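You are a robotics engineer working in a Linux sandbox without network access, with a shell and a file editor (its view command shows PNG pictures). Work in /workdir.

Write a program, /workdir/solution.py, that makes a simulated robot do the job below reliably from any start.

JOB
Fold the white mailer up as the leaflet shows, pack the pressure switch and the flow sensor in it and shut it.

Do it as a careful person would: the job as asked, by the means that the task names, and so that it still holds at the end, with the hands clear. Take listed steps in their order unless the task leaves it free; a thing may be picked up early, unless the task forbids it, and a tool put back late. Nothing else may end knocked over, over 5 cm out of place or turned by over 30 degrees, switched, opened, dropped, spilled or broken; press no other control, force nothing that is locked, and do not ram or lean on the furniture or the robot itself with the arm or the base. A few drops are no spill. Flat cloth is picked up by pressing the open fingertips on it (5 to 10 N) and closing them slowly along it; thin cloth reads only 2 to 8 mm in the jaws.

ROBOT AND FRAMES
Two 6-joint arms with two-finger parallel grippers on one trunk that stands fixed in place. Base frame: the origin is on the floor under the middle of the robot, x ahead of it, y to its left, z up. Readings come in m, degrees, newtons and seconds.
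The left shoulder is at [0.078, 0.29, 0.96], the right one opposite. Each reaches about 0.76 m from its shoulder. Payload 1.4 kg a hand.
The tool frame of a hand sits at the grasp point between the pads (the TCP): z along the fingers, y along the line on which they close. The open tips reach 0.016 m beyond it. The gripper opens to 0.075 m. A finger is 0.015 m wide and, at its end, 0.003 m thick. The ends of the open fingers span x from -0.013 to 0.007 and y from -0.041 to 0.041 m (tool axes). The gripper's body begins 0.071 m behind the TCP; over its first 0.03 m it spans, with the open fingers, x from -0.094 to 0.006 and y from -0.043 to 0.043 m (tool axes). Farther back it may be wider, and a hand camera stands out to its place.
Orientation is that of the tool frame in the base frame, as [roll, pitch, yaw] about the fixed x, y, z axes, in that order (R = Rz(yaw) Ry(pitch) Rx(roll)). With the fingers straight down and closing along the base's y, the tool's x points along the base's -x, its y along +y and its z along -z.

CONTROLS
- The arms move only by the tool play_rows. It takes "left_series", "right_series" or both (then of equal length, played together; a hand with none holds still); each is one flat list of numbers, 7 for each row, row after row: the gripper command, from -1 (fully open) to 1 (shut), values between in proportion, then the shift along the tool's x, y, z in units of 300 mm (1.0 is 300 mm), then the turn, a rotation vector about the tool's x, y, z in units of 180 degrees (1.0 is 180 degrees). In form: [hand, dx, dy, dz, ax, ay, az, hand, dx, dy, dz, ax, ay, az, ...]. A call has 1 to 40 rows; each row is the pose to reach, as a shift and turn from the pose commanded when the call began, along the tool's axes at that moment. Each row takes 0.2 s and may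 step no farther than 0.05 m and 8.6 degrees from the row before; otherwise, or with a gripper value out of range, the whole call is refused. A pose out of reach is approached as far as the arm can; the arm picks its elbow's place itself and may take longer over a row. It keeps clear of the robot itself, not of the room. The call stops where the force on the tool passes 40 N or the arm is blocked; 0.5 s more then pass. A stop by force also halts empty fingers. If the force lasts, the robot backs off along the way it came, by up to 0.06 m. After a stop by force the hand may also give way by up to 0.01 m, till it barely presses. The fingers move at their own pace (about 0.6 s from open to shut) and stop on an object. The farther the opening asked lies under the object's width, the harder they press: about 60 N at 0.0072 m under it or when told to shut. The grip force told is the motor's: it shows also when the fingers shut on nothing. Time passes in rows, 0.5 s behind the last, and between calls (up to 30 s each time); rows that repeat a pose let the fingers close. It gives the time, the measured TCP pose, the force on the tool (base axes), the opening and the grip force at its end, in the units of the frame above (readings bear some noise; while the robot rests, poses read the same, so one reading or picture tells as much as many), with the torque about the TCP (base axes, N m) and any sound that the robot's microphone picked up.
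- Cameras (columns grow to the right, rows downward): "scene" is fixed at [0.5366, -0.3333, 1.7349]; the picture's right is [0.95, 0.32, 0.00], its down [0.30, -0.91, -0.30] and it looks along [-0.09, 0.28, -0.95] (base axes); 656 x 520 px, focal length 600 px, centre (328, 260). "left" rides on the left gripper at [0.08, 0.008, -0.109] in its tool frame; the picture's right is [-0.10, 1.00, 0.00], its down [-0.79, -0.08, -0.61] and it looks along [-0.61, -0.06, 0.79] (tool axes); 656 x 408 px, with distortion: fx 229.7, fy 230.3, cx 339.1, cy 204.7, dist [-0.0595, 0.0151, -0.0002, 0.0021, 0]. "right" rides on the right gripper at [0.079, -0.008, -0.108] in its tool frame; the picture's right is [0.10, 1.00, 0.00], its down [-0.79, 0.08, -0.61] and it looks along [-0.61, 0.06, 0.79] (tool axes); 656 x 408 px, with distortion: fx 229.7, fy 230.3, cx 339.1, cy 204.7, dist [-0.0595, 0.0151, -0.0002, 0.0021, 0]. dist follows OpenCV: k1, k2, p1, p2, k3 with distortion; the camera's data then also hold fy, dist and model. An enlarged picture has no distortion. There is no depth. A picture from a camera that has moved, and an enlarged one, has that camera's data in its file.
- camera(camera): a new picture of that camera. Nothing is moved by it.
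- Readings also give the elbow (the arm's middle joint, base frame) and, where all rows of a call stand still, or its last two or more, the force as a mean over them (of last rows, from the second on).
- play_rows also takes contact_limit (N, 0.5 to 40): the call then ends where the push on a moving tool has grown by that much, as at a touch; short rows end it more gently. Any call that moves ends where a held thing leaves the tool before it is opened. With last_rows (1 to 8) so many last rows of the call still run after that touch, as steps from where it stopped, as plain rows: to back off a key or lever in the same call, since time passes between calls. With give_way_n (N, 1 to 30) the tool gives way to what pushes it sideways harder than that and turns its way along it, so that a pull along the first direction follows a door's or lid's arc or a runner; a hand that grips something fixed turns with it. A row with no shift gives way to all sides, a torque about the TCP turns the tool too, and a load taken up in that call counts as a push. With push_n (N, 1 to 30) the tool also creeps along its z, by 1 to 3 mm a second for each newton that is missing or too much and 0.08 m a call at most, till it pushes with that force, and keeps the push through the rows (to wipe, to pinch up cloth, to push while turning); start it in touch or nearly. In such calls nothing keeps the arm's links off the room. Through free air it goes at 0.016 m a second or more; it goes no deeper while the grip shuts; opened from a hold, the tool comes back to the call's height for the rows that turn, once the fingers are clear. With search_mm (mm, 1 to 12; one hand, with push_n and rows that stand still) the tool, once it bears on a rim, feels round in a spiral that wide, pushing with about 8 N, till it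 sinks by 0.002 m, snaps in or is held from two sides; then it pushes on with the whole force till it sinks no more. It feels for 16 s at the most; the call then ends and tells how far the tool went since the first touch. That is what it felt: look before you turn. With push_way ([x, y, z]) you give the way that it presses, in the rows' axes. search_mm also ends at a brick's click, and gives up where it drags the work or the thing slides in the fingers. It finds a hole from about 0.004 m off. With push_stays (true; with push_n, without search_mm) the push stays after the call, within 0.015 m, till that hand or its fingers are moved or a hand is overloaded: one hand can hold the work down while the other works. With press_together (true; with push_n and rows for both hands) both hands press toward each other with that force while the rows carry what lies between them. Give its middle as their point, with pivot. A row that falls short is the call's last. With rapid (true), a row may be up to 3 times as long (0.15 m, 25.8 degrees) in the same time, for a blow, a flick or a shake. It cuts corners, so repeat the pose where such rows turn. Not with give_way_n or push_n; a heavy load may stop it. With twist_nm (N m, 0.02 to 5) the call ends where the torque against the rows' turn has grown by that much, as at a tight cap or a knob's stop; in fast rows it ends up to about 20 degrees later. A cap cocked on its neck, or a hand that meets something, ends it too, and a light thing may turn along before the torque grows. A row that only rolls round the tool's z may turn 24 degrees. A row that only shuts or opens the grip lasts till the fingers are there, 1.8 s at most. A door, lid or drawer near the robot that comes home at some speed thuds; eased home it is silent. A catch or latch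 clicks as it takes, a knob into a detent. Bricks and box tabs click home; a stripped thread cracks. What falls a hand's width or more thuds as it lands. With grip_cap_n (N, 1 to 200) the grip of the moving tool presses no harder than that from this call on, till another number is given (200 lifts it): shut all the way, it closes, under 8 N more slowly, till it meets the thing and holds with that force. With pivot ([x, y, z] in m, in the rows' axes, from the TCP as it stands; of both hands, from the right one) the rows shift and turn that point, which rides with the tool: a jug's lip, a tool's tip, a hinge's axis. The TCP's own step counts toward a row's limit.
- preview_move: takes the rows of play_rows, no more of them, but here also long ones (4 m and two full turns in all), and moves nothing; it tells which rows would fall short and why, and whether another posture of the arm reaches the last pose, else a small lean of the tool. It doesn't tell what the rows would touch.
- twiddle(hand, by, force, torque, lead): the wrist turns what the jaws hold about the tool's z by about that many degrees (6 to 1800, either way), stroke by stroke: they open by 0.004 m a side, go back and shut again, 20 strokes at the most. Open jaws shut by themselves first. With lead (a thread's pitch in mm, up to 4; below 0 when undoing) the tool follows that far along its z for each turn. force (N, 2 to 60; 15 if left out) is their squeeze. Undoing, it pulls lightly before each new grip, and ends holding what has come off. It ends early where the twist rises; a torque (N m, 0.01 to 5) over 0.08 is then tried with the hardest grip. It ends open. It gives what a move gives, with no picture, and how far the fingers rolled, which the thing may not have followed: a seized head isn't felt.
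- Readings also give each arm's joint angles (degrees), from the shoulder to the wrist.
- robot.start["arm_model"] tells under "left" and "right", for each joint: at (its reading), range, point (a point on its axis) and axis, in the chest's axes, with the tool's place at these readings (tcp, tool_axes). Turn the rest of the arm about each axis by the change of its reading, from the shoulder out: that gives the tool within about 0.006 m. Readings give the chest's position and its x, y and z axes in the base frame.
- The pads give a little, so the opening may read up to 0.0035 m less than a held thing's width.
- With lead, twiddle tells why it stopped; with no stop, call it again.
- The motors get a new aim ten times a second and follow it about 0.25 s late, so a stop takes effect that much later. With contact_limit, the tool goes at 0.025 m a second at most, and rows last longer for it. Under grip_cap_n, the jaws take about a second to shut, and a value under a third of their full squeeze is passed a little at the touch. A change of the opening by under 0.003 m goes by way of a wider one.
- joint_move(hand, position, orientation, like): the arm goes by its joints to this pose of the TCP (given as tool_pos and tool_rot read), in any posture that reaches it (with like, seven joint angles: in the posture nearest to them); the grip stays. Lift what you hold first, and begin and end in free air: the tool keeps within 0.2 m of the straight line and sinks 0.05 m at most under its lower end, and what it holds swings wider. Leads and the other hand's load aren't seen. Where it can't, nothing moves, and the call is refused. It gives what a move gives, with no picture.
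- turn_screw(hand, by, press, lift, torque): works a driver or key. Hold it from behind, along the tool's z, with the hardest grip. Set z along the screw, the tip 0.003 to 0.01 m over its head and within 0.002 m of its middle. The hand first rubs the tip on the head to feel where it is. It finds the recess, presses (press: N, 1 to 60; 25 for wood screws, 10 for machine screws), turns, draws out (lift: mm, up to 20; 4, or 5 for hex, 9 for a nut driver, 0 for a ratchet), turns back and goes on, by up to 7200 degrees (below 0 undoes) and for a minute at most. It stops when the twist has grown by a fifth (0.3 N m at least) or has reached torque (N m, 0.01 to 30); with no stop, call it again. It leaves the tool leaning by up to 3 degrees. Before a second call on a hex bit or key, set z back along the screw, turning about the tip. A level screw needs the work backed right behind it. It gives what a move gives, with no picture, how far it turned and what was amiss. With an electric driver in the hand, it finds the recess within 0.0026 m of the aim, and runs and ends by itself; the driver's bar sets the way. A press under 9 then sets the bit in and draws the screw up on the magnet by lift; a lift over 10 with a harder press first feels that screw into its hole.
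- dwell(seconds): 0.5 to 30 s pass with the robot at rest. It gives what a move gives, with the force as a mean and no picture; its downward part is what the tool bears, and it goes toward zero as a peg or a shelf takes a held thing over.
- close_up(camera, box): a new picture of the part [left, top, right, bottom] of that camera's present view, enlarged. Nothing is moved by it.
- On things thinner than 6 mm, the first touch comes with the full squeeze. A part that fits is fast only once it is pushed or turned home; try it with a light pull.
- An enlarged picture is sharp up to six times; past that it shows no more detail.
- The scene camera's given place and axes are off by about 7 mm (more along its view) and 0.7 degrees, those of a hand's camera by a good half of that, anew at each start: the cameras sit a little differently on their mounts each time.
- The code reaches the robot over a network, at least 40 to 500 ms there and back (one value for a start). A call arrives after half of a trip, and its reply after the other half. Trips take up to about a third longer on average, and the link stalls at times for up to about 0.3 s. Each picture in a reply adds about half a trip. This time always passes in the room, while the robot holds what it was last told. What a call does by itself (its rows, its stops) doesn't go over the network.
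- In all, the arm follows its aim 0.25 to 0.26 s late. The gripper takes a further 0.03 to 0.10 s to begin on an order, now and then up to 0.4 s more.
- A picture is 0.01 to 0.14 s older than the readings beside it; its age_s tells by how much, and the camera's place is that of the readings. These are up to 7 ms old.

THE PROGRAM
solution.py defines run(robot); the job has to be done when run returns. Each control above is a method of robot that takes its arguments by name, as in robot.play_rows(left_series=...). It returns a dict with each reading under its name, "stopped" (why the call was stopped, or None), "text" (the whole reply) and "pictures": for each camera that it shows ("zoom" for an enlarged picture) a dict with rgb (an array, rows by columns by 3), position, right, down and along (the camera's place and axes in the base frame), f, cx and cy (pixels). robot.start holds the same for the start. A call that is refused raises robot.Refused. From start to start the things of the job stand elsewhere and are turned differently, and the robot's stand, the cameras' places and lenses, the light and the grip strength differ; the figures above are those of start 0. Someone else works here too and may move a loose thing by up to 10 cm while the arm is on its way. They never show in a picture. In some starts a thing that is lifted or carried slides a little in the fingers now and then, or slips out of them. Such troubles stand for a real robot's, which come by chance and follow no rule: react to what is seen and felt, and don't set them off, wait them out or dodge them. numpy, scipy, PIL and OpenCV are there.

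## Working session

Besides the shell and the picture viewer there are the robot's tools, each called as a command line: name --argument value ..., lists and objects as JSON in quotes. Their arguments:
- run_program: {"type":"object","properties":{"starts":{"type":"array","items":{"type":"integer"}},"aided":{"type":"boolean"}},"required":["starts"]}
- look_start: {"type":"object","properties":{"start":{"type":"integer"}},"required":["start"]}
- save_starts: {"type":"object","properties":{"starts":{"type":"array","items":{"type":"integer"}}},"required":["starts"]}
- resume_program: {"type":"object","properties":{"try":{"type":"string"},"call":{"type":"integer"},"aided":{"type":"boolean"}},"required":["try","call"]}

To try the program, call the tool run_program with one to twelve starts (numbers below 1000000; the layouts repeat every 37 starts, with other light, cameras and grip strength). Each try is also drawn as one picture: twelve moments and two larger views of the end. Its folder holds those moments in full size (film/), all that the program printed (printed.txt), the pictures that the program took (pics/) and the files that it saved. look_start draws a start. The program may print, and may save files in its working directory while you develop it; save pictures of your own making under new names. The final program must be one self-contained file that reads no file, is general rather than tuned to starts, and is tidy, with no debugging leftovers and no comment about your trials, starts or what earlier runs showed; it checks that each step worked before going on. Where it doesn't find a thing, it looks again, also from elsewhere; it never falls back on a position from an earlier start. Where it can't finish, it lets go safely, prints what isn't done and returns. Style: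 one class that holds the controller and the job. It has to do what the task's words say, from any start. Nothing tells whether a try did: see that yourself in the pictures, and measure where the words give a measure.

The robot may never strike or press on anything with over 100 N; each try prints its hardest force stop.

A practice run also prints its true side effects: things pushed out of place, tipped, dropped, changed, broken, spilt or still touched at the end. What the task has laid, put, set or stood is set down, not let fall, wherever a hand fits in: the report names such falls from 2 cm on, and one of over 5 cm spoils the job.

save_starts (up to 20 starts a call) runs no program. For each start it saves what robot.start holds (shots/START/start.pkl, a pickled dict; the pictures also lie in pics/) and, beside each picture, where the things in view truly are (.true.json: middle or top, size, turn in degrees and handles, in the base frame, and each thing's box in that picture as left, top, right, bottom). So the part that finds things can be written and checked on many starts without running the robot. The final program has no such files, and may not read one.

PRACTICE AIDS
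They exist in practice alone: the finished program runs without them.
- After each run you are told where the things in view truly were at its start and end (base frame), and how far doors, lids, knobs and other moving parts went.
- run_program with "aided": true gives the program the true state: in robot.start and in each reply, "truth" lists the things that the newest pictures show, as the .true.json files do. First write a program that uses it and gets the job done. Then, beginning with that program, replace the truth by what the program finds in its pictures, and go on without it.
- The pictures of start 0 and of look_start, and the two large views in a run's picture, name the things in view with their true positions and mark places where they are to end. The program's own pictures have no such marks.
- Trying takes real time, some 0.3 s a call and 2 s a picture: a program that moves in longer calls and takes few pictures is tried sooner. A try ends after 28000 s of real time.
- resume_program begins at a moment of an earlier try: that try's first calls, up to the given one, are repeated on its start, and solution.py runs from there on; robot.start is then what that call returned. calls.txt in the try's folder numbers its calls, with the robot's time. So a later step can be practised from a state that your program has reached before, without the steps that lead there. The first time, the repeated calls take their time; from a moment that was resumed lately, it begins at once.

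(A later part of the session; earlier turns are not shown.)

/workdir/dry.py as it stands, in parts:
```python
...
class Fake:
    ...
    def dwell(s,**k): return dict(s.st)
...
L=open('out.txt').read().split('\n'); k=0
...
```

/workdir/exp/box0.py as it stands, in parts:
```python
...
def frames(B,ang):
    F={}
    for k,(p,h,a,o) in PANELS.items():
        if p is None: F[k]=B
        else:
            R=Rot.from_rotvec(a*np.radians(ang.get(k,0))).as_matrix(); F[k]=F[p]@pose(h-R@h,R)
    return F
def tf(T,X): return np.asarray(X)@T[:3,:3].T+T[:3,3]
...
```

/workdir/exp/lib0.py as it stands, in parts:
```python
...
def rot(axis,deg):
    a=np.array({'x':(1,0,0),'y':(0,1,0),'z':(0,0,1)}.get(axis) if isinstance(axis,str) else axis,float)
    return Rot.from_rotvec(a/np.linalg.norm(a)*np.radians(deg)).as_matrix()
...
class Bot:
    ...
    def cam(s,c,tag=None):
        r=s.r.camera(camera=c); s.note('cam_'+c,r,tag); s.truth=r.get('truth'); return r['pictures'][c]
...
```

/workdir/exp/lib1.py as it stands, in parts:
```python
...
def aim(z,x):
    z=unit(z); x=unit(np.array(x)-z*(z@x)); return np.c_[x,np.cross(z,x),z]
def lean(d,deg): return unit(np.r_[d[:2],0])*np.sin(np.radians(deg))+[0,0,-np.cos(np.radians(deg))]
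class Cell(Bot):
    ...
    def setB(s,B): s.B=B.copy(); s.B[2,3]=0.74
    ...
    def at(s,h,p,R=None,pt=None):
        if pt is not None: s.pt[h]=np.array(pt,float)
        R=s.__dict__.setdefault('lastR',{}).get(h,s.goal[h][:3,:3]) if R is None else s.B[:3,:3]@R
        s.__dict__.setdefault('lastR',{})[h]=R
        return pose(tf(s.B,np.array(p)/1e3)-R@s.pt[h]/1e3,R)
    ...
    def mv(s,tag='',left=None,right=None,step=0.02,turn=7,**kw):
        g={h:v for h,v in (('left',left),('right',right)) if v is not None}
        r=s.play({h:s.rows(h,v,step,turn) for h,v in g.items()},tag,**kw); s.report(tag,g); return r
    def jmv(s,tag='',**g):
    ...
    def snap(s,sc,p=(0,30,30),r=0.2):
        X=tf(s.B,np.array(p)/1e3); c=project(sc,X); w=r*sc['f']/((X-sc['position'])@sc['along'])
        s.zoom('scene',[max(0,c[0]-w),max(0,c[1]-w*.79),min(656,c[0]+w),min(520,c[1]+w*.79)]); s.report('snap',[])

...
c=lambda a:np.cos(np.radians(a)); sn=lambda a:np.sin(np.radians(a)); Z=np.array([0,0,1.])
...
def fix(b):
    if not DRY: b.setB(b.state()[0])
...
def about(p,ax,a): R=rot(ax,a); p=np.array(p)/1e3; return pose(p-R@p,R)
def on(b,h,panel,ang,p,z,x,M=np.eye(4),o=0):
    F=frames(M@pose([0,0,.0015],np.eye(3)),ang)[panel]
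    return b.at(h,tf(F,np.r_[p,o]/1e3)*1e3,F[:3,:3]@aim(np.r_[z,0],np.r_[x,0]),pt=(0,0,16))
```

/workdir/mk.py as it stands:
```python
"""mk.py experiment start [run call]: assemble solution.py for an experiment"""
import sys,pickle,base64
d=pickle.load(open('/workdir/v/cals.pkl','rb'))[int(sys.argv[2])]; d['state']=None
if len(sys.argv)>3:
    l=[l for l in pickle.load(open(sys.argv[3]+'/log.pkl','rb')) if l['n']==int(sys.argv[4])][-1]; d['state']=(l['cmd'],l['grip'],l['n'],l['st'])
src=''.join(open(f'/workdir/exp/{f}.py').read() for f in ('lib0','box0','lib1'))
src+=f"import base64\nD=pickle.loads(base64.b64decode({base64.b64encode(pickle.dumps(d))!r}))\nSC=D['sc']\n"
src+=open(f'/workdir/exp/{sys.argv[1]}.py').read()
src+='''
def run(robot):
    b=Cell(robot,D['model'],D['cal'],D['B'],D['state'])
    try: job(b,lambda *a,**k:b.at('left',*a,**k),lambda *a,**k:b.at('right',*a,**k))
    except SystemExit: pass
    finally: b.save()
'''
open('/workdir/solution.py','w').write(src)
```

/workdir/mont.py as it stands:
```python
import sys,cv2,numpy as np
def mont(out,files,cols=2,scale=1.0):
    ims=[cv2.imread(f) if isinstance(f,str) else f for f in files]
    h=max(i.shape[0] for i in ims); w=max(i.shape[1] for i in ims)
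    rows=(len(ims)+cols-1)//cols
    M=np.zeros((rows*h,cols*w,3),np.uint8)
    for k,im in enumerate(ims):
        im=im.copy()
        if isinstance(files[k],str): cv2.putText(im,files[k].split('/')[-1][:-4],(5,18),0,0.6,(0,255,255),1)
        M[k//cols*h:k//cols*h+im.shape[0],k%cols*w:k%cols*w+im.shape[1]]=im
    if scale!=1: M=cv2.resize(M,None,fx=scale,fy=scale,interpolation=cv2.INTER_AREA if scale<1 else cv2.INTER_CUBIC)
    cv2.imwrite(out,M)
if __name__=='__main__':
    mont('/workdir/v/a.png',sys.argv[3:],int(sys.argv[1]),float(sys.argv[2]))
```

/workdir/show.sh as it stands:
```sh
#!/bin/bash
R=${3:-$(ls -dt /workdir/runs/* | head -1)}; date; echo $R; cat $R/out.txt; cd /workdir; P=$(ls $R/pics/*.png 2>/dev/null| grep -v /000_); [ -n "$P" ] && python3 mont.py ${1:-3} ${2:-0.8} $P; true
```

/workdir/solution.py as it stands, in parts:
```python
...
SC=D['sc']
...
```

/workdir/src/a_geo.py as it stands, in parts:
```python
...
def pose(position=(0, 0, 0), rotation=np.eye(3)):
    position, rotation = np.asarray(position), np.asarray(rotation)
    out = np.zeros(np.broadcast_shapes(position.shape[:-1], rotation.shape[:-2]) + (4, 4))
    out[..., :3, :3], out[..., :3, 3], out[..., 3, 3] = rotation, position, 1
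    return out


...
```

resume_program --try "038_start14" --call 62 --aided true

```text
start 14: the program ran to its end; ended at 136 s after 26 calls; force stops 0; side effects: none; picture: runs/039_start14/film.png
truly, at the start (base frame, m): white mailer middle [0.365, 0.002, 0.741], turned -73.0 degrees; pressure switch middle [0.685, -0.111, 0.754], turned -123.0 degrees; white mailer inside top [0.369, 0.003, 0.743], turned -73.0 degrees; flow sensor middle [0.755, -0.166, 0.754], turned -133.0 degrees; white mailer left front ear middle [0.26, 0.076, 0.741], turned to -0.0 degrees (shut 90.0, open 0.0); white mailer left outer wall middle [0.332, 0.108, 0.741], turned to -0.0 degrees (shut 90.0, open 0.0); white mailer left wall top middle [0.323, 0.137, 0.741], turned to -0.0 degrees (shut 90.0, open 0.0); white mailer left inner wall middle [0.314, 0.166, 0.741], turned to -0.0 degrees (shut 90.0, open 0.0); white mailer front wall middle [0.29, -0.022, 0.741], turned to 0.0 degrees (shut 90.0, open 0.0); white mailer left back ear middle [0.408, 0.123, 0.741], turned to 0.0 degrees (shut 90.0, open 0.0); white mailer back wall middle [0.441, 0.025, 0.741], turned to -0.0 degrees (shut 90.0, open 0.0); white mailer right front ear middle [0.322, -0.119, 0.741], turned to -0.0 degrees (shut 90.0, open 0.0); white mailer left lid wing middle [0.487, 0.136, 0.741], turned to 0.0 degrees (shut 90.0, open 0.0); white mailer right outer wall middle [0.398, -0.104, 0.741], turned to -0.0 degrees (shut 90.0, open 0.0); white mailer lid middle [0.514, 0.048, 0.741], turned to -0.0 degrees (shut 90.0, open 0.0); white mailer right back ear middle [0.47, -0.073, 0.741], turned to 0.0 degrees (shut 90.0, open 0.0)
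truly, at the end (base frame, m): white mailer middle [0.445, -0.003, 0.741], turned -42.0 degrees; pressure switch middle [0.686, -0.112, 0.754], turned -123.0 degrees; white mailer inside top [0.448, 0.0, 0.743], turned -42.0 degrees; flow sensor middle [0.757, -0.167, 0.754], turned -133.0 degrees; white mailer left lid wing middle [0.428, 0.114, 0.844], turned to 0.8 degrees (shut 90.0, open 0.0); white mailer left back ear middle [0.408, 0.108, 0.767], turned to 0.5 degrees (shut 90.0, open 0.0); white mailer left inner wall middle [0.318, 0.112, 0.743], turned to -0.0 degrees (shut 90.0, open 0.0); white mailer left wall top middle [0.34, 0.092, 0.742], turned to 1.3 degrees (shut 90.0, open 0.0); white mailer left outer wall middle [0.363, 0.071, 0.742], turned to 0.8 degrees (shut 90.0, open 0.0); white mailer left front ear middle [0.327, 0.019, 0.765], turned to -3.9 degrees (shut 90.0, open 0.0); white mailer lid middle [0.496, 0.052, 0.844], turned to 0.0 degrees (shut 90.0, open 0.0); white mailer back wall middle [0.484, 0.039, 0.768], turned to 77.0 degrees (shut 90.0, open 0.0); white mailer tuck flap middle [0.507, 0.064, 0.916], turned to -0.0 degrees (shut 90.0, open 0.0); white mailer front wall middle [0.404, -0.049, 0.767], turned to 67.2 degrees (shut 90.0, open 0.0); white mailer right lid wing middle [0.564, -0.009, 0.844], turned to 0.1 degrees (shut 90.0, open 0.0); white mailer right back ear middle [0.56, -0.029, 0.767], turned to -1.4 degrees (shut 90.0, open 0.0)
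truly, parts that move: white mailer left front ear turns from 90 (shut) to 0 (open) degrees: -0 at the start, -16.7 to 0.1 on the way, -3.9 at the end; white mailer left outer wall turns from 90 (shut) to 0 (open) degrees: -0 at the start, -1.3 to 1.6 on the way, 0.8 at the end; white mailer left wall top turns from 90 (shut) to 0 (open) degrees: -0 at the start, -0 to 2.1 on the way, 1.3 at the end; white mailer left inner wall turns from 90 (shut) to 0 (open) degrees: -0 at the start, -0 to -0 on the way, -0 at the end; white mailer front wall turns from 90 (shut) to 0 (open) degrees: 0 at the start, 0 to 144.1 on the way, 67.2 at the end; white mailer left back ear turns from 90 (shut) to 0 (open) degrees: 0 at the start, -0.8 to 3.1 on the way, 0.5 at the end; white mailer back wall turns from 90 (shut) to 0 (open) degrees: -0 at the start, -0 to 136.3 on the way, 77 at the end; white mailer right front ear turns from 90 (shut) to 0 (open) degrees: -0 at the start, -16.7 to 0.6 on the way, -3.9 at the end
```

```bash
cd /workdir && ./show.sh 3 0.8
```

```text
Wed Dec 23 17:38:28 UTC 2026
/workdir/runs/039_start14
63 away: L c[-150 60 150] t[-149.4 61.9 150.3] F[-0.1 -0.5 -0.2] o70 box[0 0 2] -40 0 |
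64 over: R c[45 -61 91] t[45. -62.5 90.6] F[-0.2 0.2 0.3] o30 |
65 pinch: R c[45 -55 31] t[44.8 -55.1 32.3] F[-0.6 0.3 -1.5] o2 box[1 -1 2] -40 0 |
66 tilt: R c[45 -78 18] t[45.5 -76.3 18.3] F[0.4 -3.5 1.8] o2 box[0 0 18] -40 18 | front=52
67 carry: R c[45 -78 21] t[45.7 -78.6 19.5] F[-0.6 2.2 -1.1] o2 box[1 -3 18] -42 18 |
69 snap: |
70 ear: L c[-134 109 54] t[-133.7 109.3 53.9] F[-1.5 -1. 1. ] o70 |
72 in: L c[-97 77 43] t[-96.8 76.6 45.9] F[-1.9 -0.3 -1.7] o70 box[1 -3 17] -42 18 |
74 pinch: L c[-97 77 43] t[-96.4 77.1 44.4] F[0.4 0.2 -0.2] o2 box[2 -2 17] -42 17 |
75 off: R c[45 -131 54] t[46.7 -131.4 53.1] F[-0.6 -1.2 0.5] o40 box[1 -3 17] -42 17 | front=67
76 park: R c[108 -413 187] t[108.2 -413.4 186.2] F[-0.2 -0.2 3.9] o40 |
77 fold: L c[-97 67 64] t[-97.8 64.2 67.8] F[-0.5 0.6 -2.7] o2 box[1 -9 25] -42 26 | back=8
78 fold: L c[-97 71 51] t[-97.1 66. 56.7] F[1.4 0.5 -3.7] o2 box[2 -6 17] -42 18 | back=24
79 fold: L c[-97 72 26] t[-98.2 69.4 28.8] F[2.6 -0.4 -6. ] o2 box[1 -4 2] -42 1 | back=46
80 fold: L c[-97 63 32] t[-97.8 57.9 33.4] F[1.4 1.2 -5.9] o2 box[1 -6 3] -42 1 | back=67
81 fold: L c[-97 52 34] t[-95.1 46.5 36.1] F[2.6 2.5 -7.6] o2 box[3 -9 3] -44 1 | back=87 bear_l=2 outer_l=2 wing_l=1
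82 fold: L c[-97 35 30] t[-92.5 31.1 32. ] F[0.1 2.3 -4.4] o2 box[7 -10 2] -46 0 | back=118 bear_l=3 outer_l=-0
83 fold: L c[-97 27 23] t[-93.7 26.1 27. ] F[0.8 2.1 -5.4] o2 box[6 -4 2] -44 0 | back=136 bear_l=2 bear_r=-1 outer_l=-1 top_l=2
84 snap: |
85 dwell: box[6 -2 3] -43 1 | bear_l=-0 outer_l=0
86 back: L c[-97 54 34] t[-94.3 54.9 36.7] F[1.3 -0.5 -4.8] o2 box[6 2 3] -43 1 | back=87 outer_l=1
87 open: L c[-149 57 81] t[-148.5 57.7 81.2] F[-0.3 -0.6 -0.4] o30 box[6 1 1] -42 0 | back=77
88 snap: |
```

View /workdir/v/a.png

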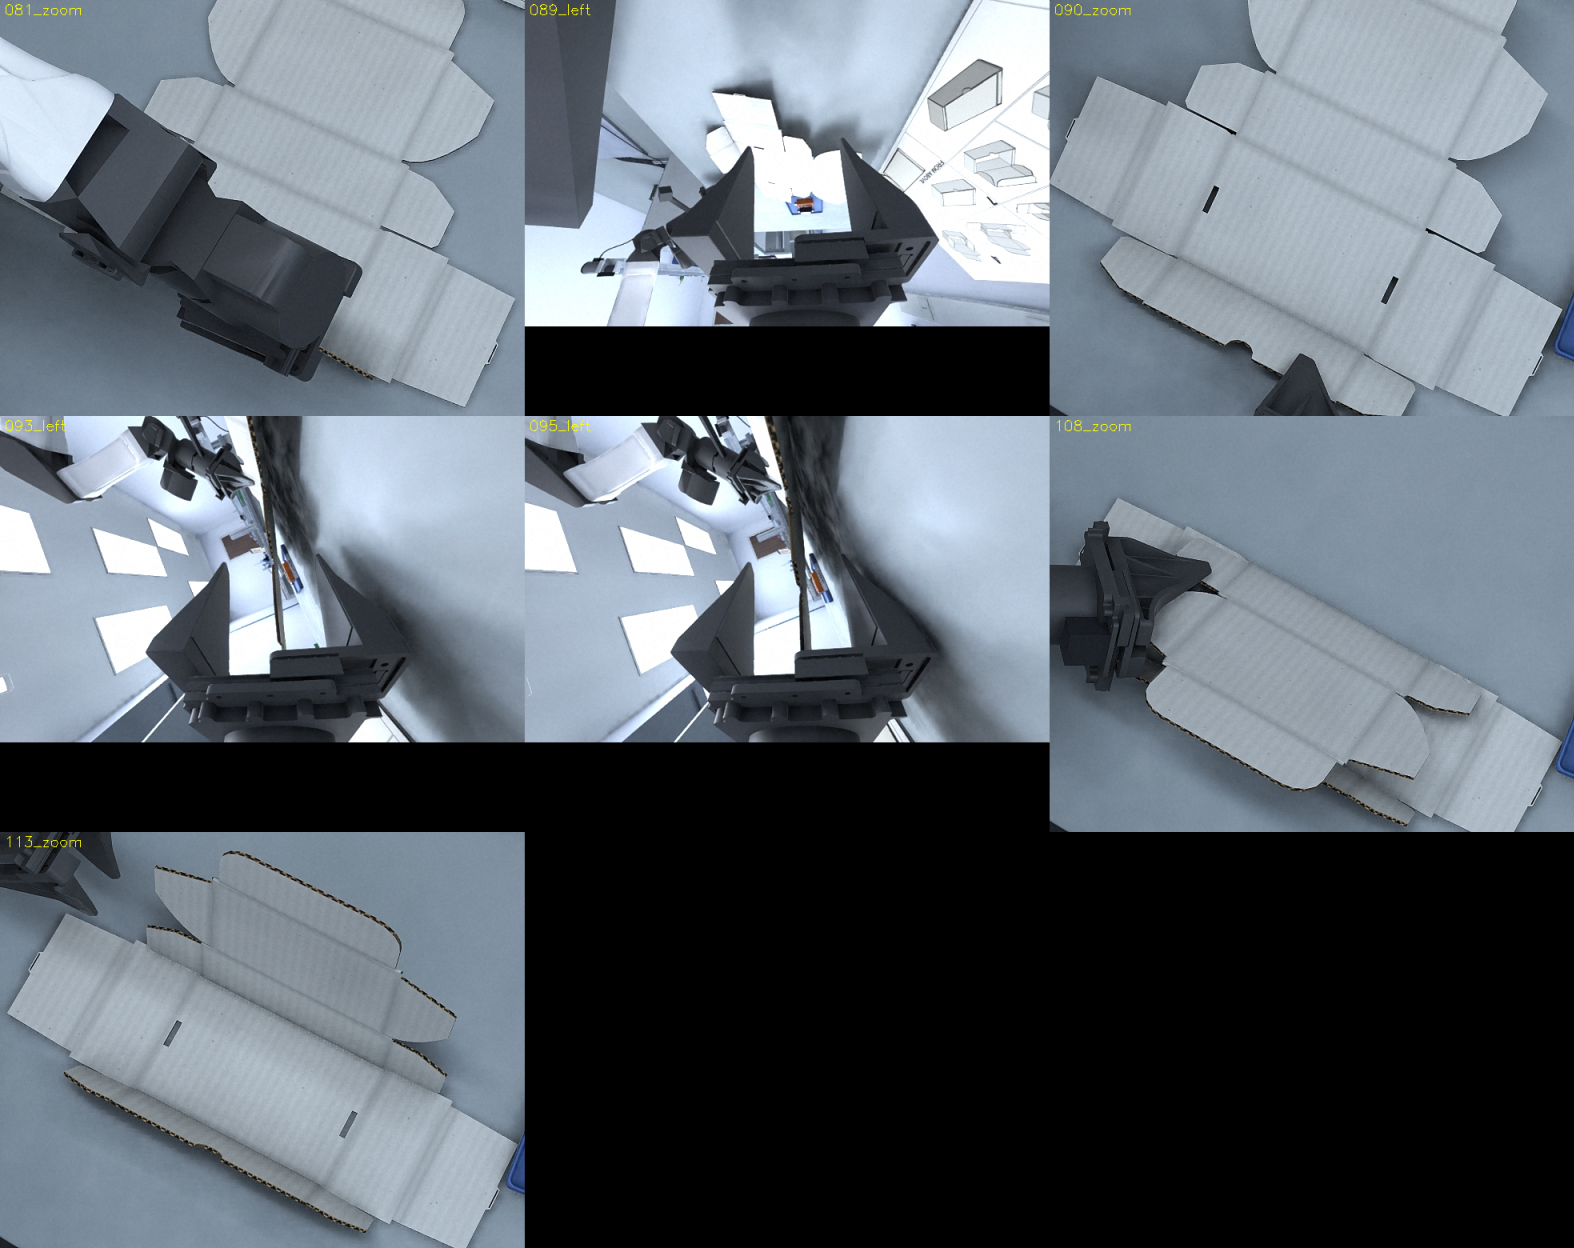

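```bash
cd /workdir && cat > exp/e15.py <<'E'
def job(b,L,R):
    E=lambda a,M=np.eye(4),d=0,sl=48:on(b,'left','bear_l',{'back':a},(-97-d*sn(sl),84+d*c(sl)),(sn(sl),-c(sl)),(0,-1),M)
    def test(tag,seq,t):
        b.mv('pinch',left=[(E(84),0)]*3)
        b.mv(tag,left=[(E(a),[0,0,-3]) for a in seq])
        if t: dwell(b,t)
        rel()
    def rel():
        b.mv('back',left=[(E(a),[0,0,-2]) for a in (125,110,95,84)]+[(E(84),36,[0,0,0])]*4)
    rel()
    test('quick',(100,120,140,140),0)
    test('long',(100,120,140,140),25)
    test('cycle',(100,120,140,120,100,80,60,80)*2+(100,120,140,140),0)
    test('deep',(100,120,140,146,146),1)
E
python3 mk.py e15 14 runs/039_start14 85 && python3 dry.py 14
```

```text
88 quick {'lbeam': (16, 'm4')}
89 back {'lbeam': (31, 'm4')}
91 long {'lbeam': (16, 'm4')}
93 back {'lbeam': (31, 'm4')}
95 cycle {'lbeam': (16, 'm4')}
96 cycle {'lbeam': (16, 'm4')}
97 back {'lbeam': (31, 'm4')}
99 deep {'lbeam': (-3, 'm4')}
101 back {'lbeam': (19, 'm4')}
time 46 calls 15
```

resume_program --try "039_start14" --call 85 --aided true

```text
start 14: the program ran to its end; ended at 199 s after 14 calls; force stops 0; side effects: mailer left dust is still touched; mailer left back ear is still touched; picture: runs/040_start14/film.png
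truly, at the start (base frame, m): white mailer middle [0.365, 0.002, 0.741], turned -73.0 degrees; pressure switch middle [0.685, -0.111, 0.754], turned -123.0 degrees; white mailer inside top [0.369, 0.003, 0.743], turned -73.0 degrees; flow sensor middle [0.755, -0.166, 0.754], turned -133.0 degrees; white mailer left front ear middle [0.26, 0.076, 0.741], turned to -0.0 degrees (shut 90.0, open 0.0); white mailer left outer wall middle [0.332, 0.108, 0.741], turned to -0.0 degrees (shut 90.0, open 0.0); white mailer left wall top middle [0.323, 0.137, 0.741], turned to -0.0 degrees (shut 90.0, open 0.0); white mailer left inner wall middle [0.314, 0.166, 0.741], turned to -0.0 degrees (shut 90.0, open 0.0); white mailer front wall middle [0.29, -0.022, 0.741], turned to 0.0 degrees (shut 90.0, open 0.0); white mailer left back ear middle [0.408, 0.123, 0.741], turned to 0.0 degrees (shut 90.0, open 0.0); white mailer back wall middle [0.441, 0.025, 0.741], turned to -0.0 degrees (shut 90.0, open 0.0); white mailer right front ear middle [0.322, -0.119, 0.741], turned to -0.0 degrees (shut 90.0, open 0.0); white mailer left lid wing middle [0.487, 0.136, 0.741], turned to 0.0 degrees (shut 90.0, open 0.0); white mailer right outer wall middle [0.398, -0.104, 0.741], turned to -0.0 degrees (shut 90.0, open 0.0); white mailer lid middle [0.514, 0.048, 0.741], turned to -0.0 degrees (shut 90.0, open 0.0); white mailer right back ear middle [0.47, -0.073, 0.741], turned to 0.0 degrees (shut 90.0, open 0.0)
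truly, at the end (base frame, m): white mailer middle [0.45, -0.006, 0.743], turned -42.0 degrees; pressure switch middle [0.688, -0.116, 0.754], turned -122.0 degrees; white mailer inside top [0.452, -0.003, 0.745], turned -42.0 degrees; flow sensor middle [0.76, -0.169, 0.754], turned -132.0 degrees; white mailer left back ear middle [0.395, 0.086, 0.762], turned to 0.0 degrees (shut 90.0, open 0.0); white mailer left outer wall middle [0.367, 0.068, 0.743], turned to -0.2 degrees (shut 90.0, open 0.0); white mailer left wall top middle [0.344, 0.089, 0.743], turned to 1.3 degrees (shut 90.0, open 0.0); white mailer left inner wall middle [0.322, 0.109, 0.744], turned to -0.0 degrees (shut 90.0, open 0.0); white mailer left lid wing middle [0.362, 0.034, 0.814], turned to 1.9 degrees (shut 90.0, open 0.0); white mailer left front ear middle [0.331, 0.015, 0.765], turned to -3.9 degrees (shut 90.0, open 0.0); white mailer back wall middle [0.47, 0.017, 0.763], turned to 136.8 degrees (shut 90.0, open 0.0); white mailer lid middle [0.431, -0.026, 0.814], turned to 0.6 degrees (shut 90.0, open 0.0); white mailer front wall middle [0.408, -0.052, 0.766], turned to 67.8 degrees (shut 90.0, open 0.0); white mailer tuck flap middle [0.394, -0.068, 0.862], turned to -0.0 degrees (shut 90.0, open 0.0); white mailer right lid wing middle [0.5, -0.088, 0.814], turned to 0.1 degrees (shut 90.0, open 0.0); white mailer right back ear middle [0.548, -0.05, 0.763], turned to -1.9 degrees (shut 90.0, open 0.0)
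truly, parts that move: white mailer left front ear turns from 90 (shut) to 0 (open) degrees: -0 at the start, -3.9 to -0 on the way, -3.9 at the end; white mailer left outer wall turns from 90 (shut) to 0 (open) degrees: -0 at the start, -0.2 to -0 on the way, -0.2 at the end; white mailer left wall top turns from 90 (shut) to 0 (open) degrees: -0 at the start, -0 to 1.3 on the way, 1.3 at the end; white mailer left inner wall turns from 90 (shut) to 0 (open) degrees: -0 at the start, -0 to -0 on the way, -0 at the end; white mailer front wall turns from 90 (shut) to 0 (open) degrees: 0 at the start, 0 to 84 on the way, 67.8 at the end; white mailer left back ear turns from 90 (shut) to 0 (open) degrees: 0 at the start, -2.4 to 3.1 on the way, 0 at the end; white mailer back wall turns from 90 (shut) to 0 (open) degrees: -0 at the start, -0 to 137.5 on the way, 136.8 at the end; white mailer right front ear turns from 90 (shut) to 0 (open) degrees: -0 at the start, -4.6 to -0 on the way, -3.8 at the end
```

```bash
cd /workdir && ./show.sh 3 0.8
```

```text
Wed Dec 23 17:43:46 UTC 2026
/workdir/runs/040_start14
86 back: L c[-97 55 34] t[-96.3 56.1 34.7] F[0.8 -0.5 -1.4] o36 box[6 2 1] -43 0 | back=77
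87 pinch: L c[-97 55 34] t[-96.1 55.3 35.2] F[2.3 0. -3.5] o2 box[8 2 2] -42 0 | back=84 bear_l=-0 wing_l=0
88 quick: L c[-97 27 22] t[-95.7 26.9 26.2] F[3. 2.9 -6.4] o2 box[8 2 3] -42 1 | back=136
89 back: L c[-97 55 34] t[-96.8 56.2 35.1] F[4.4 -0.7 -5.5] o36 box[7 2 2] -42 0 | back=78
90 pinch: L c[-97 55 34] t[-96.6 55.2 35.1] F[3.8 -0.4 -4.6] o2 box[8 3 2] -41 0 | back=84
91 long: L c[-97 27 22] t[-95.7 27.2 26.2] F[2.4 2.1 -5.3] o2 box[9 2 4] -41 1 | back=137
92 dwell: box[9 4 5] -40 2 | bear_l=-2 bear_r=-5
93 back: L c[-97 55 34] t[-96.1 56.7 35.2] F[2.5 -0.9 -3.2] o36 box[9 4 1] -41 0 | back=80 bear_l=-1 bear_r=-1
94 pinch: L c[-97 55 34] t[-96.8 56. 35.4] F[5.1 -0.8 -6.6] o2 box[9 4 2] -40 0 | back=84
96 cycle: L c[-97 27 22] t[-95.7 27.2 27.2] F[3.8 3.8 -7.8] o2 box[10 4 5] -41 2 | back=136 front=68 outer_r=-1
97 back: L c[-97 55 34] t[-96.5 56.6 34.9] F[3.2 -0.6 -4. ] o36 box[11 3 1] -42 0 | back=80 bear_l=0 outer_r=0
98 pinch: L c[-97 55 34] t[-96.4 55.3 34.7] F[1.7 -0.3 -1.9] o2 box[10 4 2] -41 0 | back=84
99 deep: L c[-97 25 20] t[-95.8 27.4 26.9] F[2.7 3.8 -0.9] o3 box[11 2 3] -42 2 | back=137 wing_l=2 left hand out of reach, approached as far as the arm can:row 10 (row 10: the arm would meet the robot's body; short by 0.003 m and 4.0 degrees)
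```

```bash
cd /workdir && cat >> exp/lib1.py <<'E'
HN={-1:'left',1:'right'}
def holdpose(b,s,r=30,a=85,M=np.eye(4),sl=35,U=45): return on(b,HN[s],'front',{'front':a},(s*(U+(r-30)*np.tan(np.radians(sl))),-51.5-r),(-s*sn(sl),c(sl)),(s,0),M)
def ears(b,s,fa=85,ba=78):
    h=HN[s]; O=aim(lean([-s,0.15],45),[s,0,0]); k='_l' if s<0 else '_r'
    def P(f,a,r=36,o=5,up=0):
        F=frames(pose([0,0,.0015],np.eye(3)),{'front':fa,'back':ba,'fear'+k:a,'bear'+k:a})[('fear' if f<0 else 'bear')+k]
        return b.at(h,tf(F,np.array([s*(80+r),f*(51.5+20),-o])/1e3)*1e3+up*Z,O,pt=(0,0,16))
    b.jmv('over',**{h:(P(1,0,65,12,40),0)})
    b.mv('down',**{h:[P(1,0,60,12),P(1,0,36,12)]})
    for A in ((0,20,40,60),(80,100,120),(135,145)): b.mv('bear',**{h:[P(1,a) for a in A]})
    b.mv('out',**{h:[P(1,a,36,8) for a in (120,90,60)]+[P(-1,60,60,8,45),P(-1,0,50,14,45),P(-1,0,36,12)]})
    for A in ((0,20,40,60),(80,100,120),(135,145)): b.mv('fear',**{h:[P(-1,a) for a in A]})
    b.mv('out',**{h:[P(-1,a,36,8) for a in (120,90,60)]+[P(-1,60,60,8,45)]})
E
cat > exp/e16.py <<'E'
def job(b,L,R):
    fix(b)
    b.jmv('park',left=L([-200,0,160],aim(lean([1,0],20),[-1,0,0])))
    b.jmv('over',right=(holdpose(b,1,90,70),30))
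    b.mv('pinch',right=[holdpose(b,1,30,70)]+[(holdpose(b,1,30,70),0)]*3)
    b.setB(pose([.42,.04,.74],rot('z',-86)))
    b.mv('carry',right=[holdpose(b,1,31,80),(holdpose(b,1),[0,0,-10])]); b.snap(SC); fix(b)
    ears(b,-1); b.cam('left'); b.snap(SC)
E
python3 mk.py e16 14 runs/039_start14 88 && python3 dry.py 14
```

```text
UNREACH right [  13.1   37.4   91.    56.6   50.2 -118. ] 53.19953630829503 -> 
time 2 calls 1
```

```bash
cd /workdir && cat > exp/e16.py <<'E'
def job(b,L,R):
    fix(b)
    b.jmv('park',left=L([-170,0,130],aim(lean([1,0],35),[-1,0,0])))
    b.jmv('over',left=(holdpose(b,-1,90,70),30))
    b.mv('pinch',left=[holdpose(b,-1,30,70)]+[(holdpose(b,-1,30,70),0)]*3)
    b.setB(pose([.42,.04,.74],rot('z',-86)))
    b.mv('carry',left=[holdpose(b,-1,31,80),(holdpose(b,-1),[0,0,-10])]); b.snap(SC); fix(b)
    ears(b,1); b.cam('right'); b.snap(SC)
E
python3 mk.py e16 14 runs/039_start14 88 && python3 dry.py 14
```

```text
90 over {'lbeam': (29, 'cam')}
91 pinch {'lbeam': (32, 'cam')}
time 27 calls 16
```

resume_program --try "039_start14" --call 88 --aided true

```text
start 14: the program ran to its end; ended at 162 s after 17 calls; force stops 0; side effects: mailer front is still touched; picture: runs/041_start14/film.png
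truly, at the start (base frame, m): white mailer middle [0.365, 0.002, 0.741], turned -73.0 degrees; pressure switch middle [0.685, -0.111, 0.754], turned -123.0 degrees; white mailer inside top [0.369, 0.003, 0.743], turned -73.0 degrees; flow sensor middle [0.755, -0.166, 0.754], turned -133.0 degrees; white mailer left front ear middle [0.26, 0.076, 0.741], turned to -0.0 degrees (shut 90.0, open 0.0); white mailer left outer wall middle [0.332, 0.108, 0.741], turned to -0.0 degrees (shut 90.0, open 0.0); white mailer left wall top middle [0.323, 0.137, 0.741], turned to -0.0 degrees (shut 90.0, open 0.0); white mailer left inner wall middle [0.314, 0.166, 0.741], turned to -0.0 degrees (shut 90.0, open 0.0); white mailer front wall middle [0.29, -0.022, 0.741], turned to 0.0 degrees (shut 90.0, open 0.0); white mailer left back ear middle [0.408, 0.123, 0.741], turned to 0.0 degrees (shut 90.0, open 0.0); white mailer back wall middle [0.441, 0.025, 0.741], turned to -0.0 degrees (shut 90.0, open 0.0); white mailer right front ear middle [0.322, -0.119, 0.741], turned to -0.0 degrees (shut 90.0, open 0.0); white mailer left lid wing middle [0.487, 0.136, 0.741], turned to 0.0 degrees (shut 90.0, open 0.0); white mailer right outer wall middle [0.398, -0.104, 0.741], turned to -0.0 degrees (shut 90.0, open 0.0); white mailer lid middle [0.514, 0.048, 0.741], turned to -0.0 degrees (shut 90.0, open 0.0); white mailer right back ear middle [0.47, -0.073, 0.741], turned to 0.0 degrees (shut 90.0, open 0.0)
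truly, at the end (base frame, m): white mailer middle [0.423, 0.044, 0.742], turned -84.0 degrees; pressure switch middle [0.686, -0.112, 0.754], turned -123.0 degrees; white mailer inside top [0.427, 0.044, 0.743], turned -84.0 degrees; flow sensor middle [0.757, -0.167, 0.754], turned -133.0 degrees; white mailer left front ear middle [0.357, 0.14, 0.767], turned to -3.9 degrees (shut 90.0, open 0.0); white mailer front wall middle [0.369, 0.038, 0.769], turned to 84.4 degrees (shut 90.0, open 0.0); white mailer right front ear middle [0.4, -0.045, 0.77], turned to 74.3 degrees (shut 90.0, open 0.0); white mailer right wall top middle [0.438, -0.097, 0.742], turned to 0.8 degrees (shut 90.0, open 0.0); white mailer right outer wall middle [0.435, -0.067, 0.742], turned to 0.2 degrees (shut 90.0, open 0.0); white mailer right back ear middle [0.471, -0.04, 0.772], turned to 66.6 degrees (shut 90.0, open 0.0); white mailer right inner wall middle [0.441, -0.127, 0.743], turned to 0.6 degrees (shut 90.0, open 0.0); white mailer left outer wall middle [0.412, 0.154, 0.742], turned to 0.9 degrees (shut 90.0, open 0.0); white mailer right lid wing middle [0.513, -0.039, 0.843], turned to 0.1 degrees (shut 90.0, open 0.0); white mailer left wall top middle [0.408, 0.185, 0.742], turned to 1.2 degrees (shut 90.0, open 0.0); white mailer left back ear middle [0.471, 0.152, 0.767], turned to 0.5 degrees (shut 90.0, open 0.0); white mailer back wall middle [0.482, 0.05, 0.768], turned to 74.1 degrees (shut 90.0, open 0.0)
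truly, parts that move: white mailer left front ear turns from 90 (shut) to 0 (open) degrees: -0 at the start, -3.9 to -0 on the way, -3.9 at the end; white mailer left outer wall turns from 90 (shut) to 0 (open) degrees: -0 at the start, -0 to 1.3 on the way, 0.9 at the end; white mailer left wall top turns from 90 (shut) to 0 (open) degrees: -0 at the start, -0 to 2.1 on the way, 1.2 at the end; white mailer left inner wall turns from 90 (shut) to 0 (open) degrees: -0 at the start, -0 to -0 on the way, -0 at the end; white mailer front wall turns from 90 (shut) to 0 (open) degrees: 0 at the start, 0 to 84.4 on the way, 84.4 at the end; white mailer left back ear turns from 90 (shut) to 0 (open) degrees: 0 at the start, -0.3 to 0.5 on the way, 0.5 at the end; white mailer back wall turns from 90 (shut) to 0 (open) degrees: -0 at the start, -0 to 136.3 on the way, 74.1 at the end; white mailer right front ear turns from 90 (shut) to 0 (open) degrees: -0 at the start, -3.9 to 147.8 on the way, 74.3 at the end
```

```bash
cd /workdir && ./show.sh 3 0.8
```

```text
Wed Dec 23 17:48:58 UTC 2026
/workdir/runs/041_start14
89 park: L c[-170 0 130] t[-171.5 0.6 129. ] F[-1. 0. 1.5] o30 box[0 0 1] -42 0 |
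90 over: L c[-87 -82 86] t[-89.6 -82.4 85.8] F[1.2 1. -2.2] o30 |
91 pinch: L c[-45 -62 30] t[-45.8 -60.8 30.4] F[1.9 0.4 -2.4] o2 box[0 1 2] -42 0 | front=69
92 carry: L c[-45 -54 31] t[-47.3 -54.9 30.7] F[1.5 -0.2 -11.1] o2 box[-2 2 2] -85 0 | back=75 front=84
93 snap: |
94 over: R c[145 67 59] t[148.1 66.2 58.7] F[-2.4 0.7 -2.7] o0 box[0 0 2] -85 0 |
95 down: R c[116 67 19] t[126.4 74.7 17.7] F[-5.9 -0.6 -3.1] o0 box[0 0 1] -85 0 | back=73 bear_r=-8
96 bear: R c[102 28 27] t[108.4 27.7 23. ] F[-2. -0.7 1.9] o0 box[-2 1 2] -84 0 | back=84 bear_r=53
97 bear: R c[66 23 28] t[68.9 22. 27.3] F[-1.8 0.4 -1.5] o0 | back=78 bear_r=111
98 bear: R c[53 31 26] t[55.3 30.2 26.5] F[-2.3 0.8 -2.8] o0 | back=74 bear_r=134
99 out: R c[116 -65 20] t[116.1 -66.3 21.1] F[-2. 1.3 -3.5] o0 | bear_r=67
100 fear: R c[102 -25 24] t[104.3 -30.4 22.5] F[-2.6 2.1 -3. ] o0 | fear_r=48
101 fear: R c[66 -20 24] t[68.6 -18.5 24.1] F[-1.8 -0.1 -1.6] o0 | fear_r=116
102 fear: R c[53 -29 24] t[55.3 -28.3 22.3] F[-0. -0.6 0.7] o0 | fear_r=148
103 out: R c[117 -5 71] t[118.1 -6.4 67.9] F[2. -1.1 3.5] o0 | fear_r=74
105 snap: |
```

View /workdir/v/a.png

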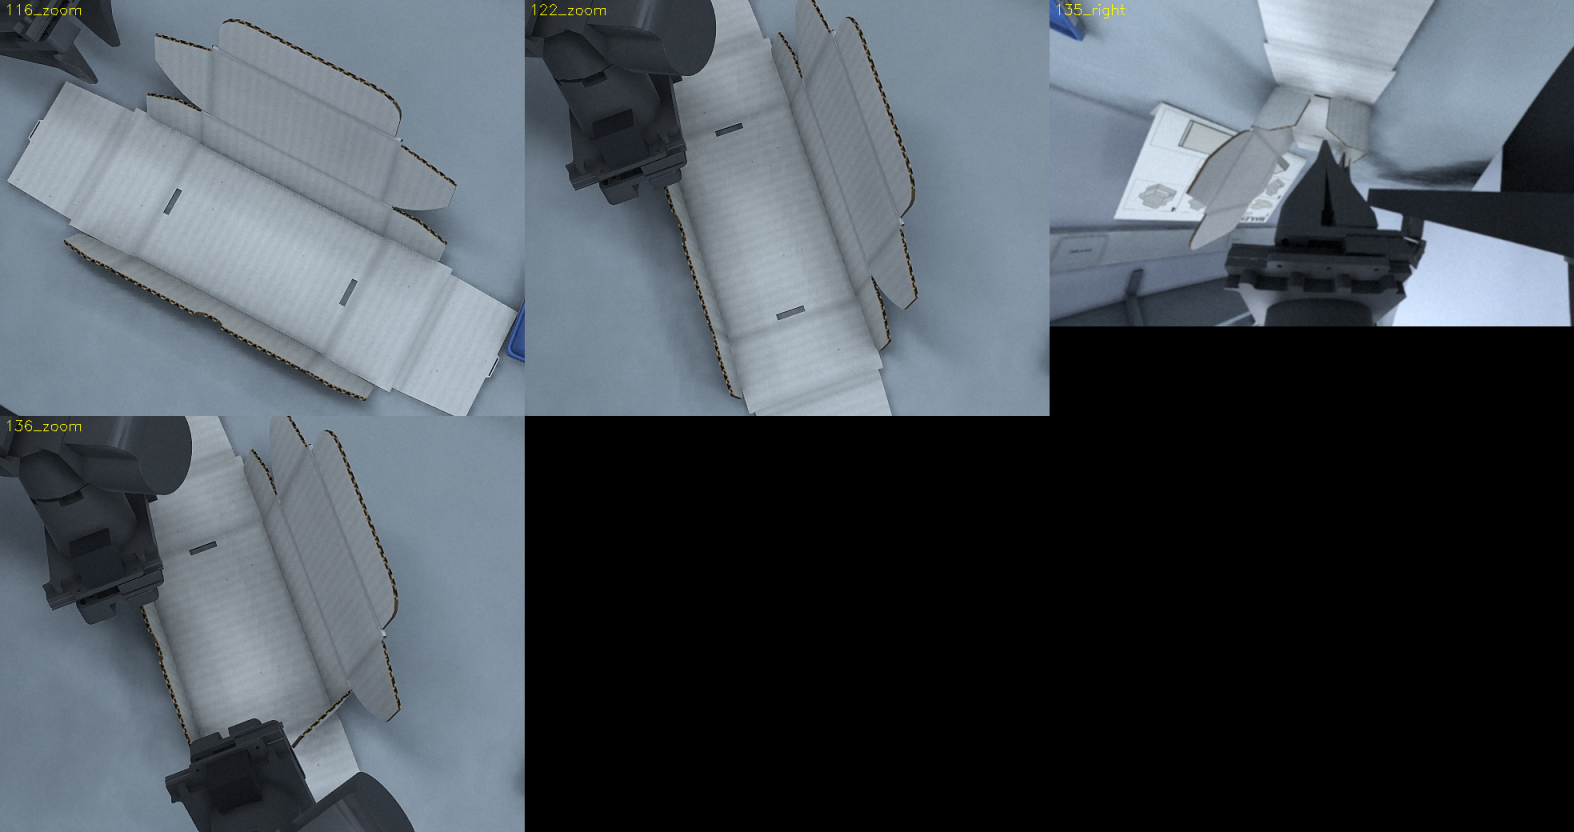

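```bash
cd /workdir && cat >> exp/lib1.py <<'E'
def sidepose(b,s,u,z,lam,g,v=-3,sl=30,F=None):
    O=rot('y',s*lam)@aim(lean([0,1],sl),[0,-1,0]); ctr=np.array([s*(u+g/2*c(lam)),v,z-g/2*sn(lam)])
    return (b.at(HN[s],ctr,O,pt=(0,0,16)),g)+(() if F is None else ([s*F[0],0,F[1]],))
def rollpose(b,s,ph,rho=33,N=2.5):
    u=80-rho*sn(ph)+4.85*c(ph); z=56.6+rho*c(ph)+4.85*sn(ph); lam=np.interp(ph,[0,45,90,135,170],[55,50,30,10,0])
    return sidepose(b,s,u,z,lam,max(0,(85-u)/c(lam)),F=(-N*c(ph)*(ph<90),-N*sn(ph)))
def sidewall(b,s):
    h=HN[s]; o=HN[-s]; S=lambda *a,**k:sidepose(b,s,*a,**k)
    b.jmv('out',**{h:S(215,60,55,0)})
    b.mv('tilt',**{o:[(holdpose(b,-s),[0,0,0]),holdpose(b,-s,M=about([-s*83,0,0],'y',-s*9))],h:[S(215,30,55,0),S(212,12,55,0)]}); b.cam(h)
    b.mv('in',**{h:[S(178,12,55,0),S(178,30,55,0)]},step=.01)
    b.mv('set',**{o:[holdpose(b,-s),(holdpose(b,-s),[0,0,-12])]})
    for A in ((25,35),(45,55),(65,75),(82,88)): b.mv('up',**{h:[S(83.3+r*c(a),1.5+r*sn(a),55,0,F=(-sn(a),c(a))) for a in A for r in [np.interp(a,[20,60],[97,90])]]})
    b.cam(h)
    for A in ((15,30,45),(60,75),(90,105),(120,135),(150,),(165,),(180,)): b.mv(f'roll{A[-1]}',**{h:[rollpose(b,s,a) for a in A]})
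    b.cam(h)
E
cat > exp/e17.py <<'E'
def job(b,L,R):
    fix(b); sidewall(b,1)
    b.mv('shut',right=[sidepose(b,1,80,23,0,0)]*3,grip_cap_n=25)
    b.mv('open',right=[sidepose(b,1,65,23,0,30)]*3+[sidepose(b,1,65,80,0,30,v=-30)],grip_cap_n=200); b.cam('right'); b.snap(SC,(60,0,30),.1)
E
python3 mk.py e17 14 runs/041_start14 105 && python3 dry.py 14
```

```text
time 25 calls 18
```

resume_program --try "041_start14" --call 105 --aided true

```text
start 14: the program ran to its end; ended at 188 s after 22 calls; force stops 0; side effects: mailer front is still touched; mailer right inner is still touched; picture: runs/042_start14/film.png
truly, at the start (base frame, m): white mailer middle [0.365, 0.002, 0.741], turned -73.0 degrees; pressure switch middle [0.685, -0.111, 0.754], turned -123.0 degrees; white mailer inside top [0.369, 0.003, 0.743], turned -73.0 degrees; flow sensor middle [0.755, -0.166, 0.754], turned -133.0 degrees; white mailer left front ear middle [0.26, 0.076, 0.741], turned to -0.0 degrees (shut 90.0, open 0.0); white mailer left outer wall middle [0.332, 0.108, 0.741], turned to -0.0 degrees (shut 90.0, open 0.0); white mailer left wall top middle [0.323, 0.137, 0.741], turned to -0.0 degrees (shut 90.0, open 0.0); white mailer left inner wall middle [0.314, 0.166, 0.741], turned to -0.0 degrees (shut 90.0, open 0.0); white mailer front wall middle [0.29, -0.022, 0.741], turned to 0.0 degrees (shut 90.0, open 0.0); white mailer left back ear middle [0.408, 0.123, 0.741], turned to 0.0 degrees (shut 90.0, open 0.0); white mailer back wall middle [0.441, 0.025, 0.741], turned to -0.0 degrees (shut 90.0, open 0.0); white mailer right front ear middle [0.322, -0.119, 0.741], turned to -0.0 degrees (shut 90.0, open 0.0); white mailer left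 lid wing middle [0.487, 0.136, 0.741], turned to 0.0 degrees (shut 90.0, open 0.0); white mailer right outer wall middle [0.398, -0.104, 0.741], turned to -0.0 degrees (shut 90.0, open 0.0); white mailer lid middle [0.514, 0.048, 0.741], turned to -0.0 degrees (shut 90.0, open 0.0); white mailer right back ear middle [0.47, -0.073, 0.741], turned to 0.0 degrees (shut 90.0, open 0.0)
truly, at the end (base frame, m): white mailer middle [0.425, 0.044, 0.742], turned -83.0 degrees; pressure switch middle [0.686, -0.112, 0.754], turned -123.0 degrees; white mailer inside top [0.429, 0.044, 0.743], turned -83.0 degrees; flow sensor middle [0.757, -0.167, 0.754], turned -133.0 degrees; white mailer right inner wall middle [0.435, -0.045, 0.804], turned to 67.8 degrees (shut 90.0, open 0.0); white mailer left front ear middle [0.358, 0.139, 0.767], turned to -3.9 degrees (shut 90.0, open 0.0); white mailer front wall middle [0.371, 0.038, 0.769], turned to 84.7 degrees (shut 90.0, open 0.0); white mailer right front ear middle [0.403, -0.042, 0.77], turned to 83.2 degrees (shut 90.0, open 0.0); white mailer right wall top middle [0.438, -0.069, 0.791], turned to 34.6 degrees (shut 90.0, open 0.0); white mailer right outer wall middle [0.436, -0.054, 0.765], turned to 56.2 degrees (shut 90.0, open 0.0); white mailer left outer wall middle [0.412, 0.154, 0.742], turned to 0.8 degrees (shut 90.0, open 0.0); white mailer right back ear middle [0.476, -0.037, 0.774], turned to 72.8 degrees (shut 90.0, open 0.0); white mailer left wall top middle [0.409, 0.185, 0.742], turned to 1.3 degrees (shut 90.0, open 0.0); white mailer left back ear middle [0.474, 0.152, 0.766], turned to 0.5 degrees (shut 90.0, open 0.0); white mailer back wall middle [0.487, 0.051, 0.767], turned to 67.6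 degrees (shut 90.0, open 0.0); white mailer right lid wing middle [0.527, -0.037, 0.839], turned to 0.1 degrees (shut 90.0, open 0.0)
truly, parts that move: white mailer left front ear turns from 90 (shut) to 0 (open) degrees: -0 at the start, -3.9 to -0 on the way, -3.9 at the end; white mailer left outer wall turns from 90 (shut) to 0 (open) degrees: -0 at the start, -0 to 2.7 on the way, 0.8 at the end; white mailer left wall top turns from 90 (shut) to 0 (open) degrees: -0 at the start, -0 to 3.2 on the way, 1.3 at the end; white mailer left inner wall turns from 90 (shut) to 0 (open) degrees: -0 at the start, -0 to 0.1 on the way, 0.1 at the end; white mailer front wall turns from 90 (shut) to 0 (open) degrees: 0 at the start, 0 to 84.8 on the way, 84.7 at the end; white mailer left back ear turns from 90 (shut) to 0 (open) degrees: 0 at the start, -0.3 to 0.5 on the way, 0.5 at the end; white mailer back wall turns from 90 (shut) to 0 (open) degrees: -0 at the start, -0 to 136.3 on the way, 67.6 at the end; white mailer right front ear turns from 90 (shut) to 0 (open) degrees: -0 at the start, -3.9 to 147.8 on the way, 83.2 at the end
```

```bash
cd /workdir && ./show.sh 3 0.8
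```

```text
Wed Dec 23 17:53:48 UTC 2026
/workdir/runs/042_start14
106 out: R c[215 -3 60] t[216.2 -3.7 59.4] F[-3. 1.9 -1.2] o0 box[0 0 2] -84 0 |
107 tilt: L c[-50 -54 37] t[-48.3 -53.6 38.9] F[0.9 0.3 -2. ] o2 R c[212 -3 12] t[212.8 -4.6 12.8] F[-5.2 3.2 -3.2] o0 box[-1 1 13] -84 6 | outer_l=3 top_l=3
109 in: R c[178 -3 30] t[178.5 -4. 28.5] F[-0.4 0.4 -0.6] o0 | inner_r=2 outer_r=5 top_r=2
110 set: L c[-45 -54 31] t[-45.5 -55.6 30.3] F[-1.3 -0.2 -9.8] o2 box[0 2 2] -83 0 | inner_r=7 outer_l=1 outer_r=14 top_l=1 top_r=8
111 up: R c[161 -3 56] t[161. -2.4 55. ] F[0.2 -1.1 1.3] o0 | outer_r=29 top_r=9
112 up: R c[135 -3 76] t[135.8 -3. 75. ] F[-0.4 -0.5 0.7] o0 | back=70 bear_r=71 fear_r=82 outer_r=51 top_r=8
113 up: R c[107 -3 88] t[107.3 -4.2 86.4] F[-1.2 0.1 0.6] o0 | back=68 bear_r=81 fear_r=86 inner_r=6 outer_r=72
114 up: R c[86 -3 91] t[87.5 -4.8 89.5] F[-3.1 1.2 -1.2] o0 | bear_r=88 fear_r=89 outer_r=86 top_r=6
116 roll45: R c[73 -3 69] t[70.8 -3.4 73. ] F[-6.2 3. -7.2] o39 box[0 2 1] -83 0 | bear_r=95 fear_r=111 inner_r=13 outer_r=92 top_r=27
117 roll75: R c[67 -3 57] t[67.7 -2.6 55.5] F[1.5 -1.6 -0.5] o45 | bear_r=98 fear_r=90 inner_r=14 outer_r=90 top_r=64
118 roll105: R c[66 -3 45] t[65.9 -2.4 47. ] F[-2.7 2.6 -8.4] o42 | bear_r=100 inner_r=36 top_r=66
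119 roll135: R c[69 -3 34] t[67.9 -1.3 35.2] F[0.5 -0.2 -2.4] o36 | bear_r=88 inner_r=78 outer_r=87 top_r=56
120 roll150: R c[72 -3 29] t[72. -1.2 32.9] F[-1.5 2.7 -8.1] o24 | inner_r=99 outer_r=88 top_r=51
121 roll165: R c[76 -3 26] t[73.2 -1.1 30.6] F[-0.3 3.6 -8.9] o22 | inner_r=109 top_r=46
122 roll180: R c[80 -3 24] t[76.1 -0.4 30. ] F[-0.3 4.4 -10.7] o18 | bear_r=89 inner_r=116 outer_r=90
124 shut: R c[80 -3 23] t[76.5 0. 30. ] F[-0.6 5.2 -11.9] o18 | inner_r=114
125 open: R c[80 -30 80] t[79.9 -29.9 79.2] F[0.4 -0.9 1.7] o30 box[0 2 2] -83 0 | bear_r=73 fear_r=83 inner_r=68 outer_r=56 top_r=35
127 snap: |
```

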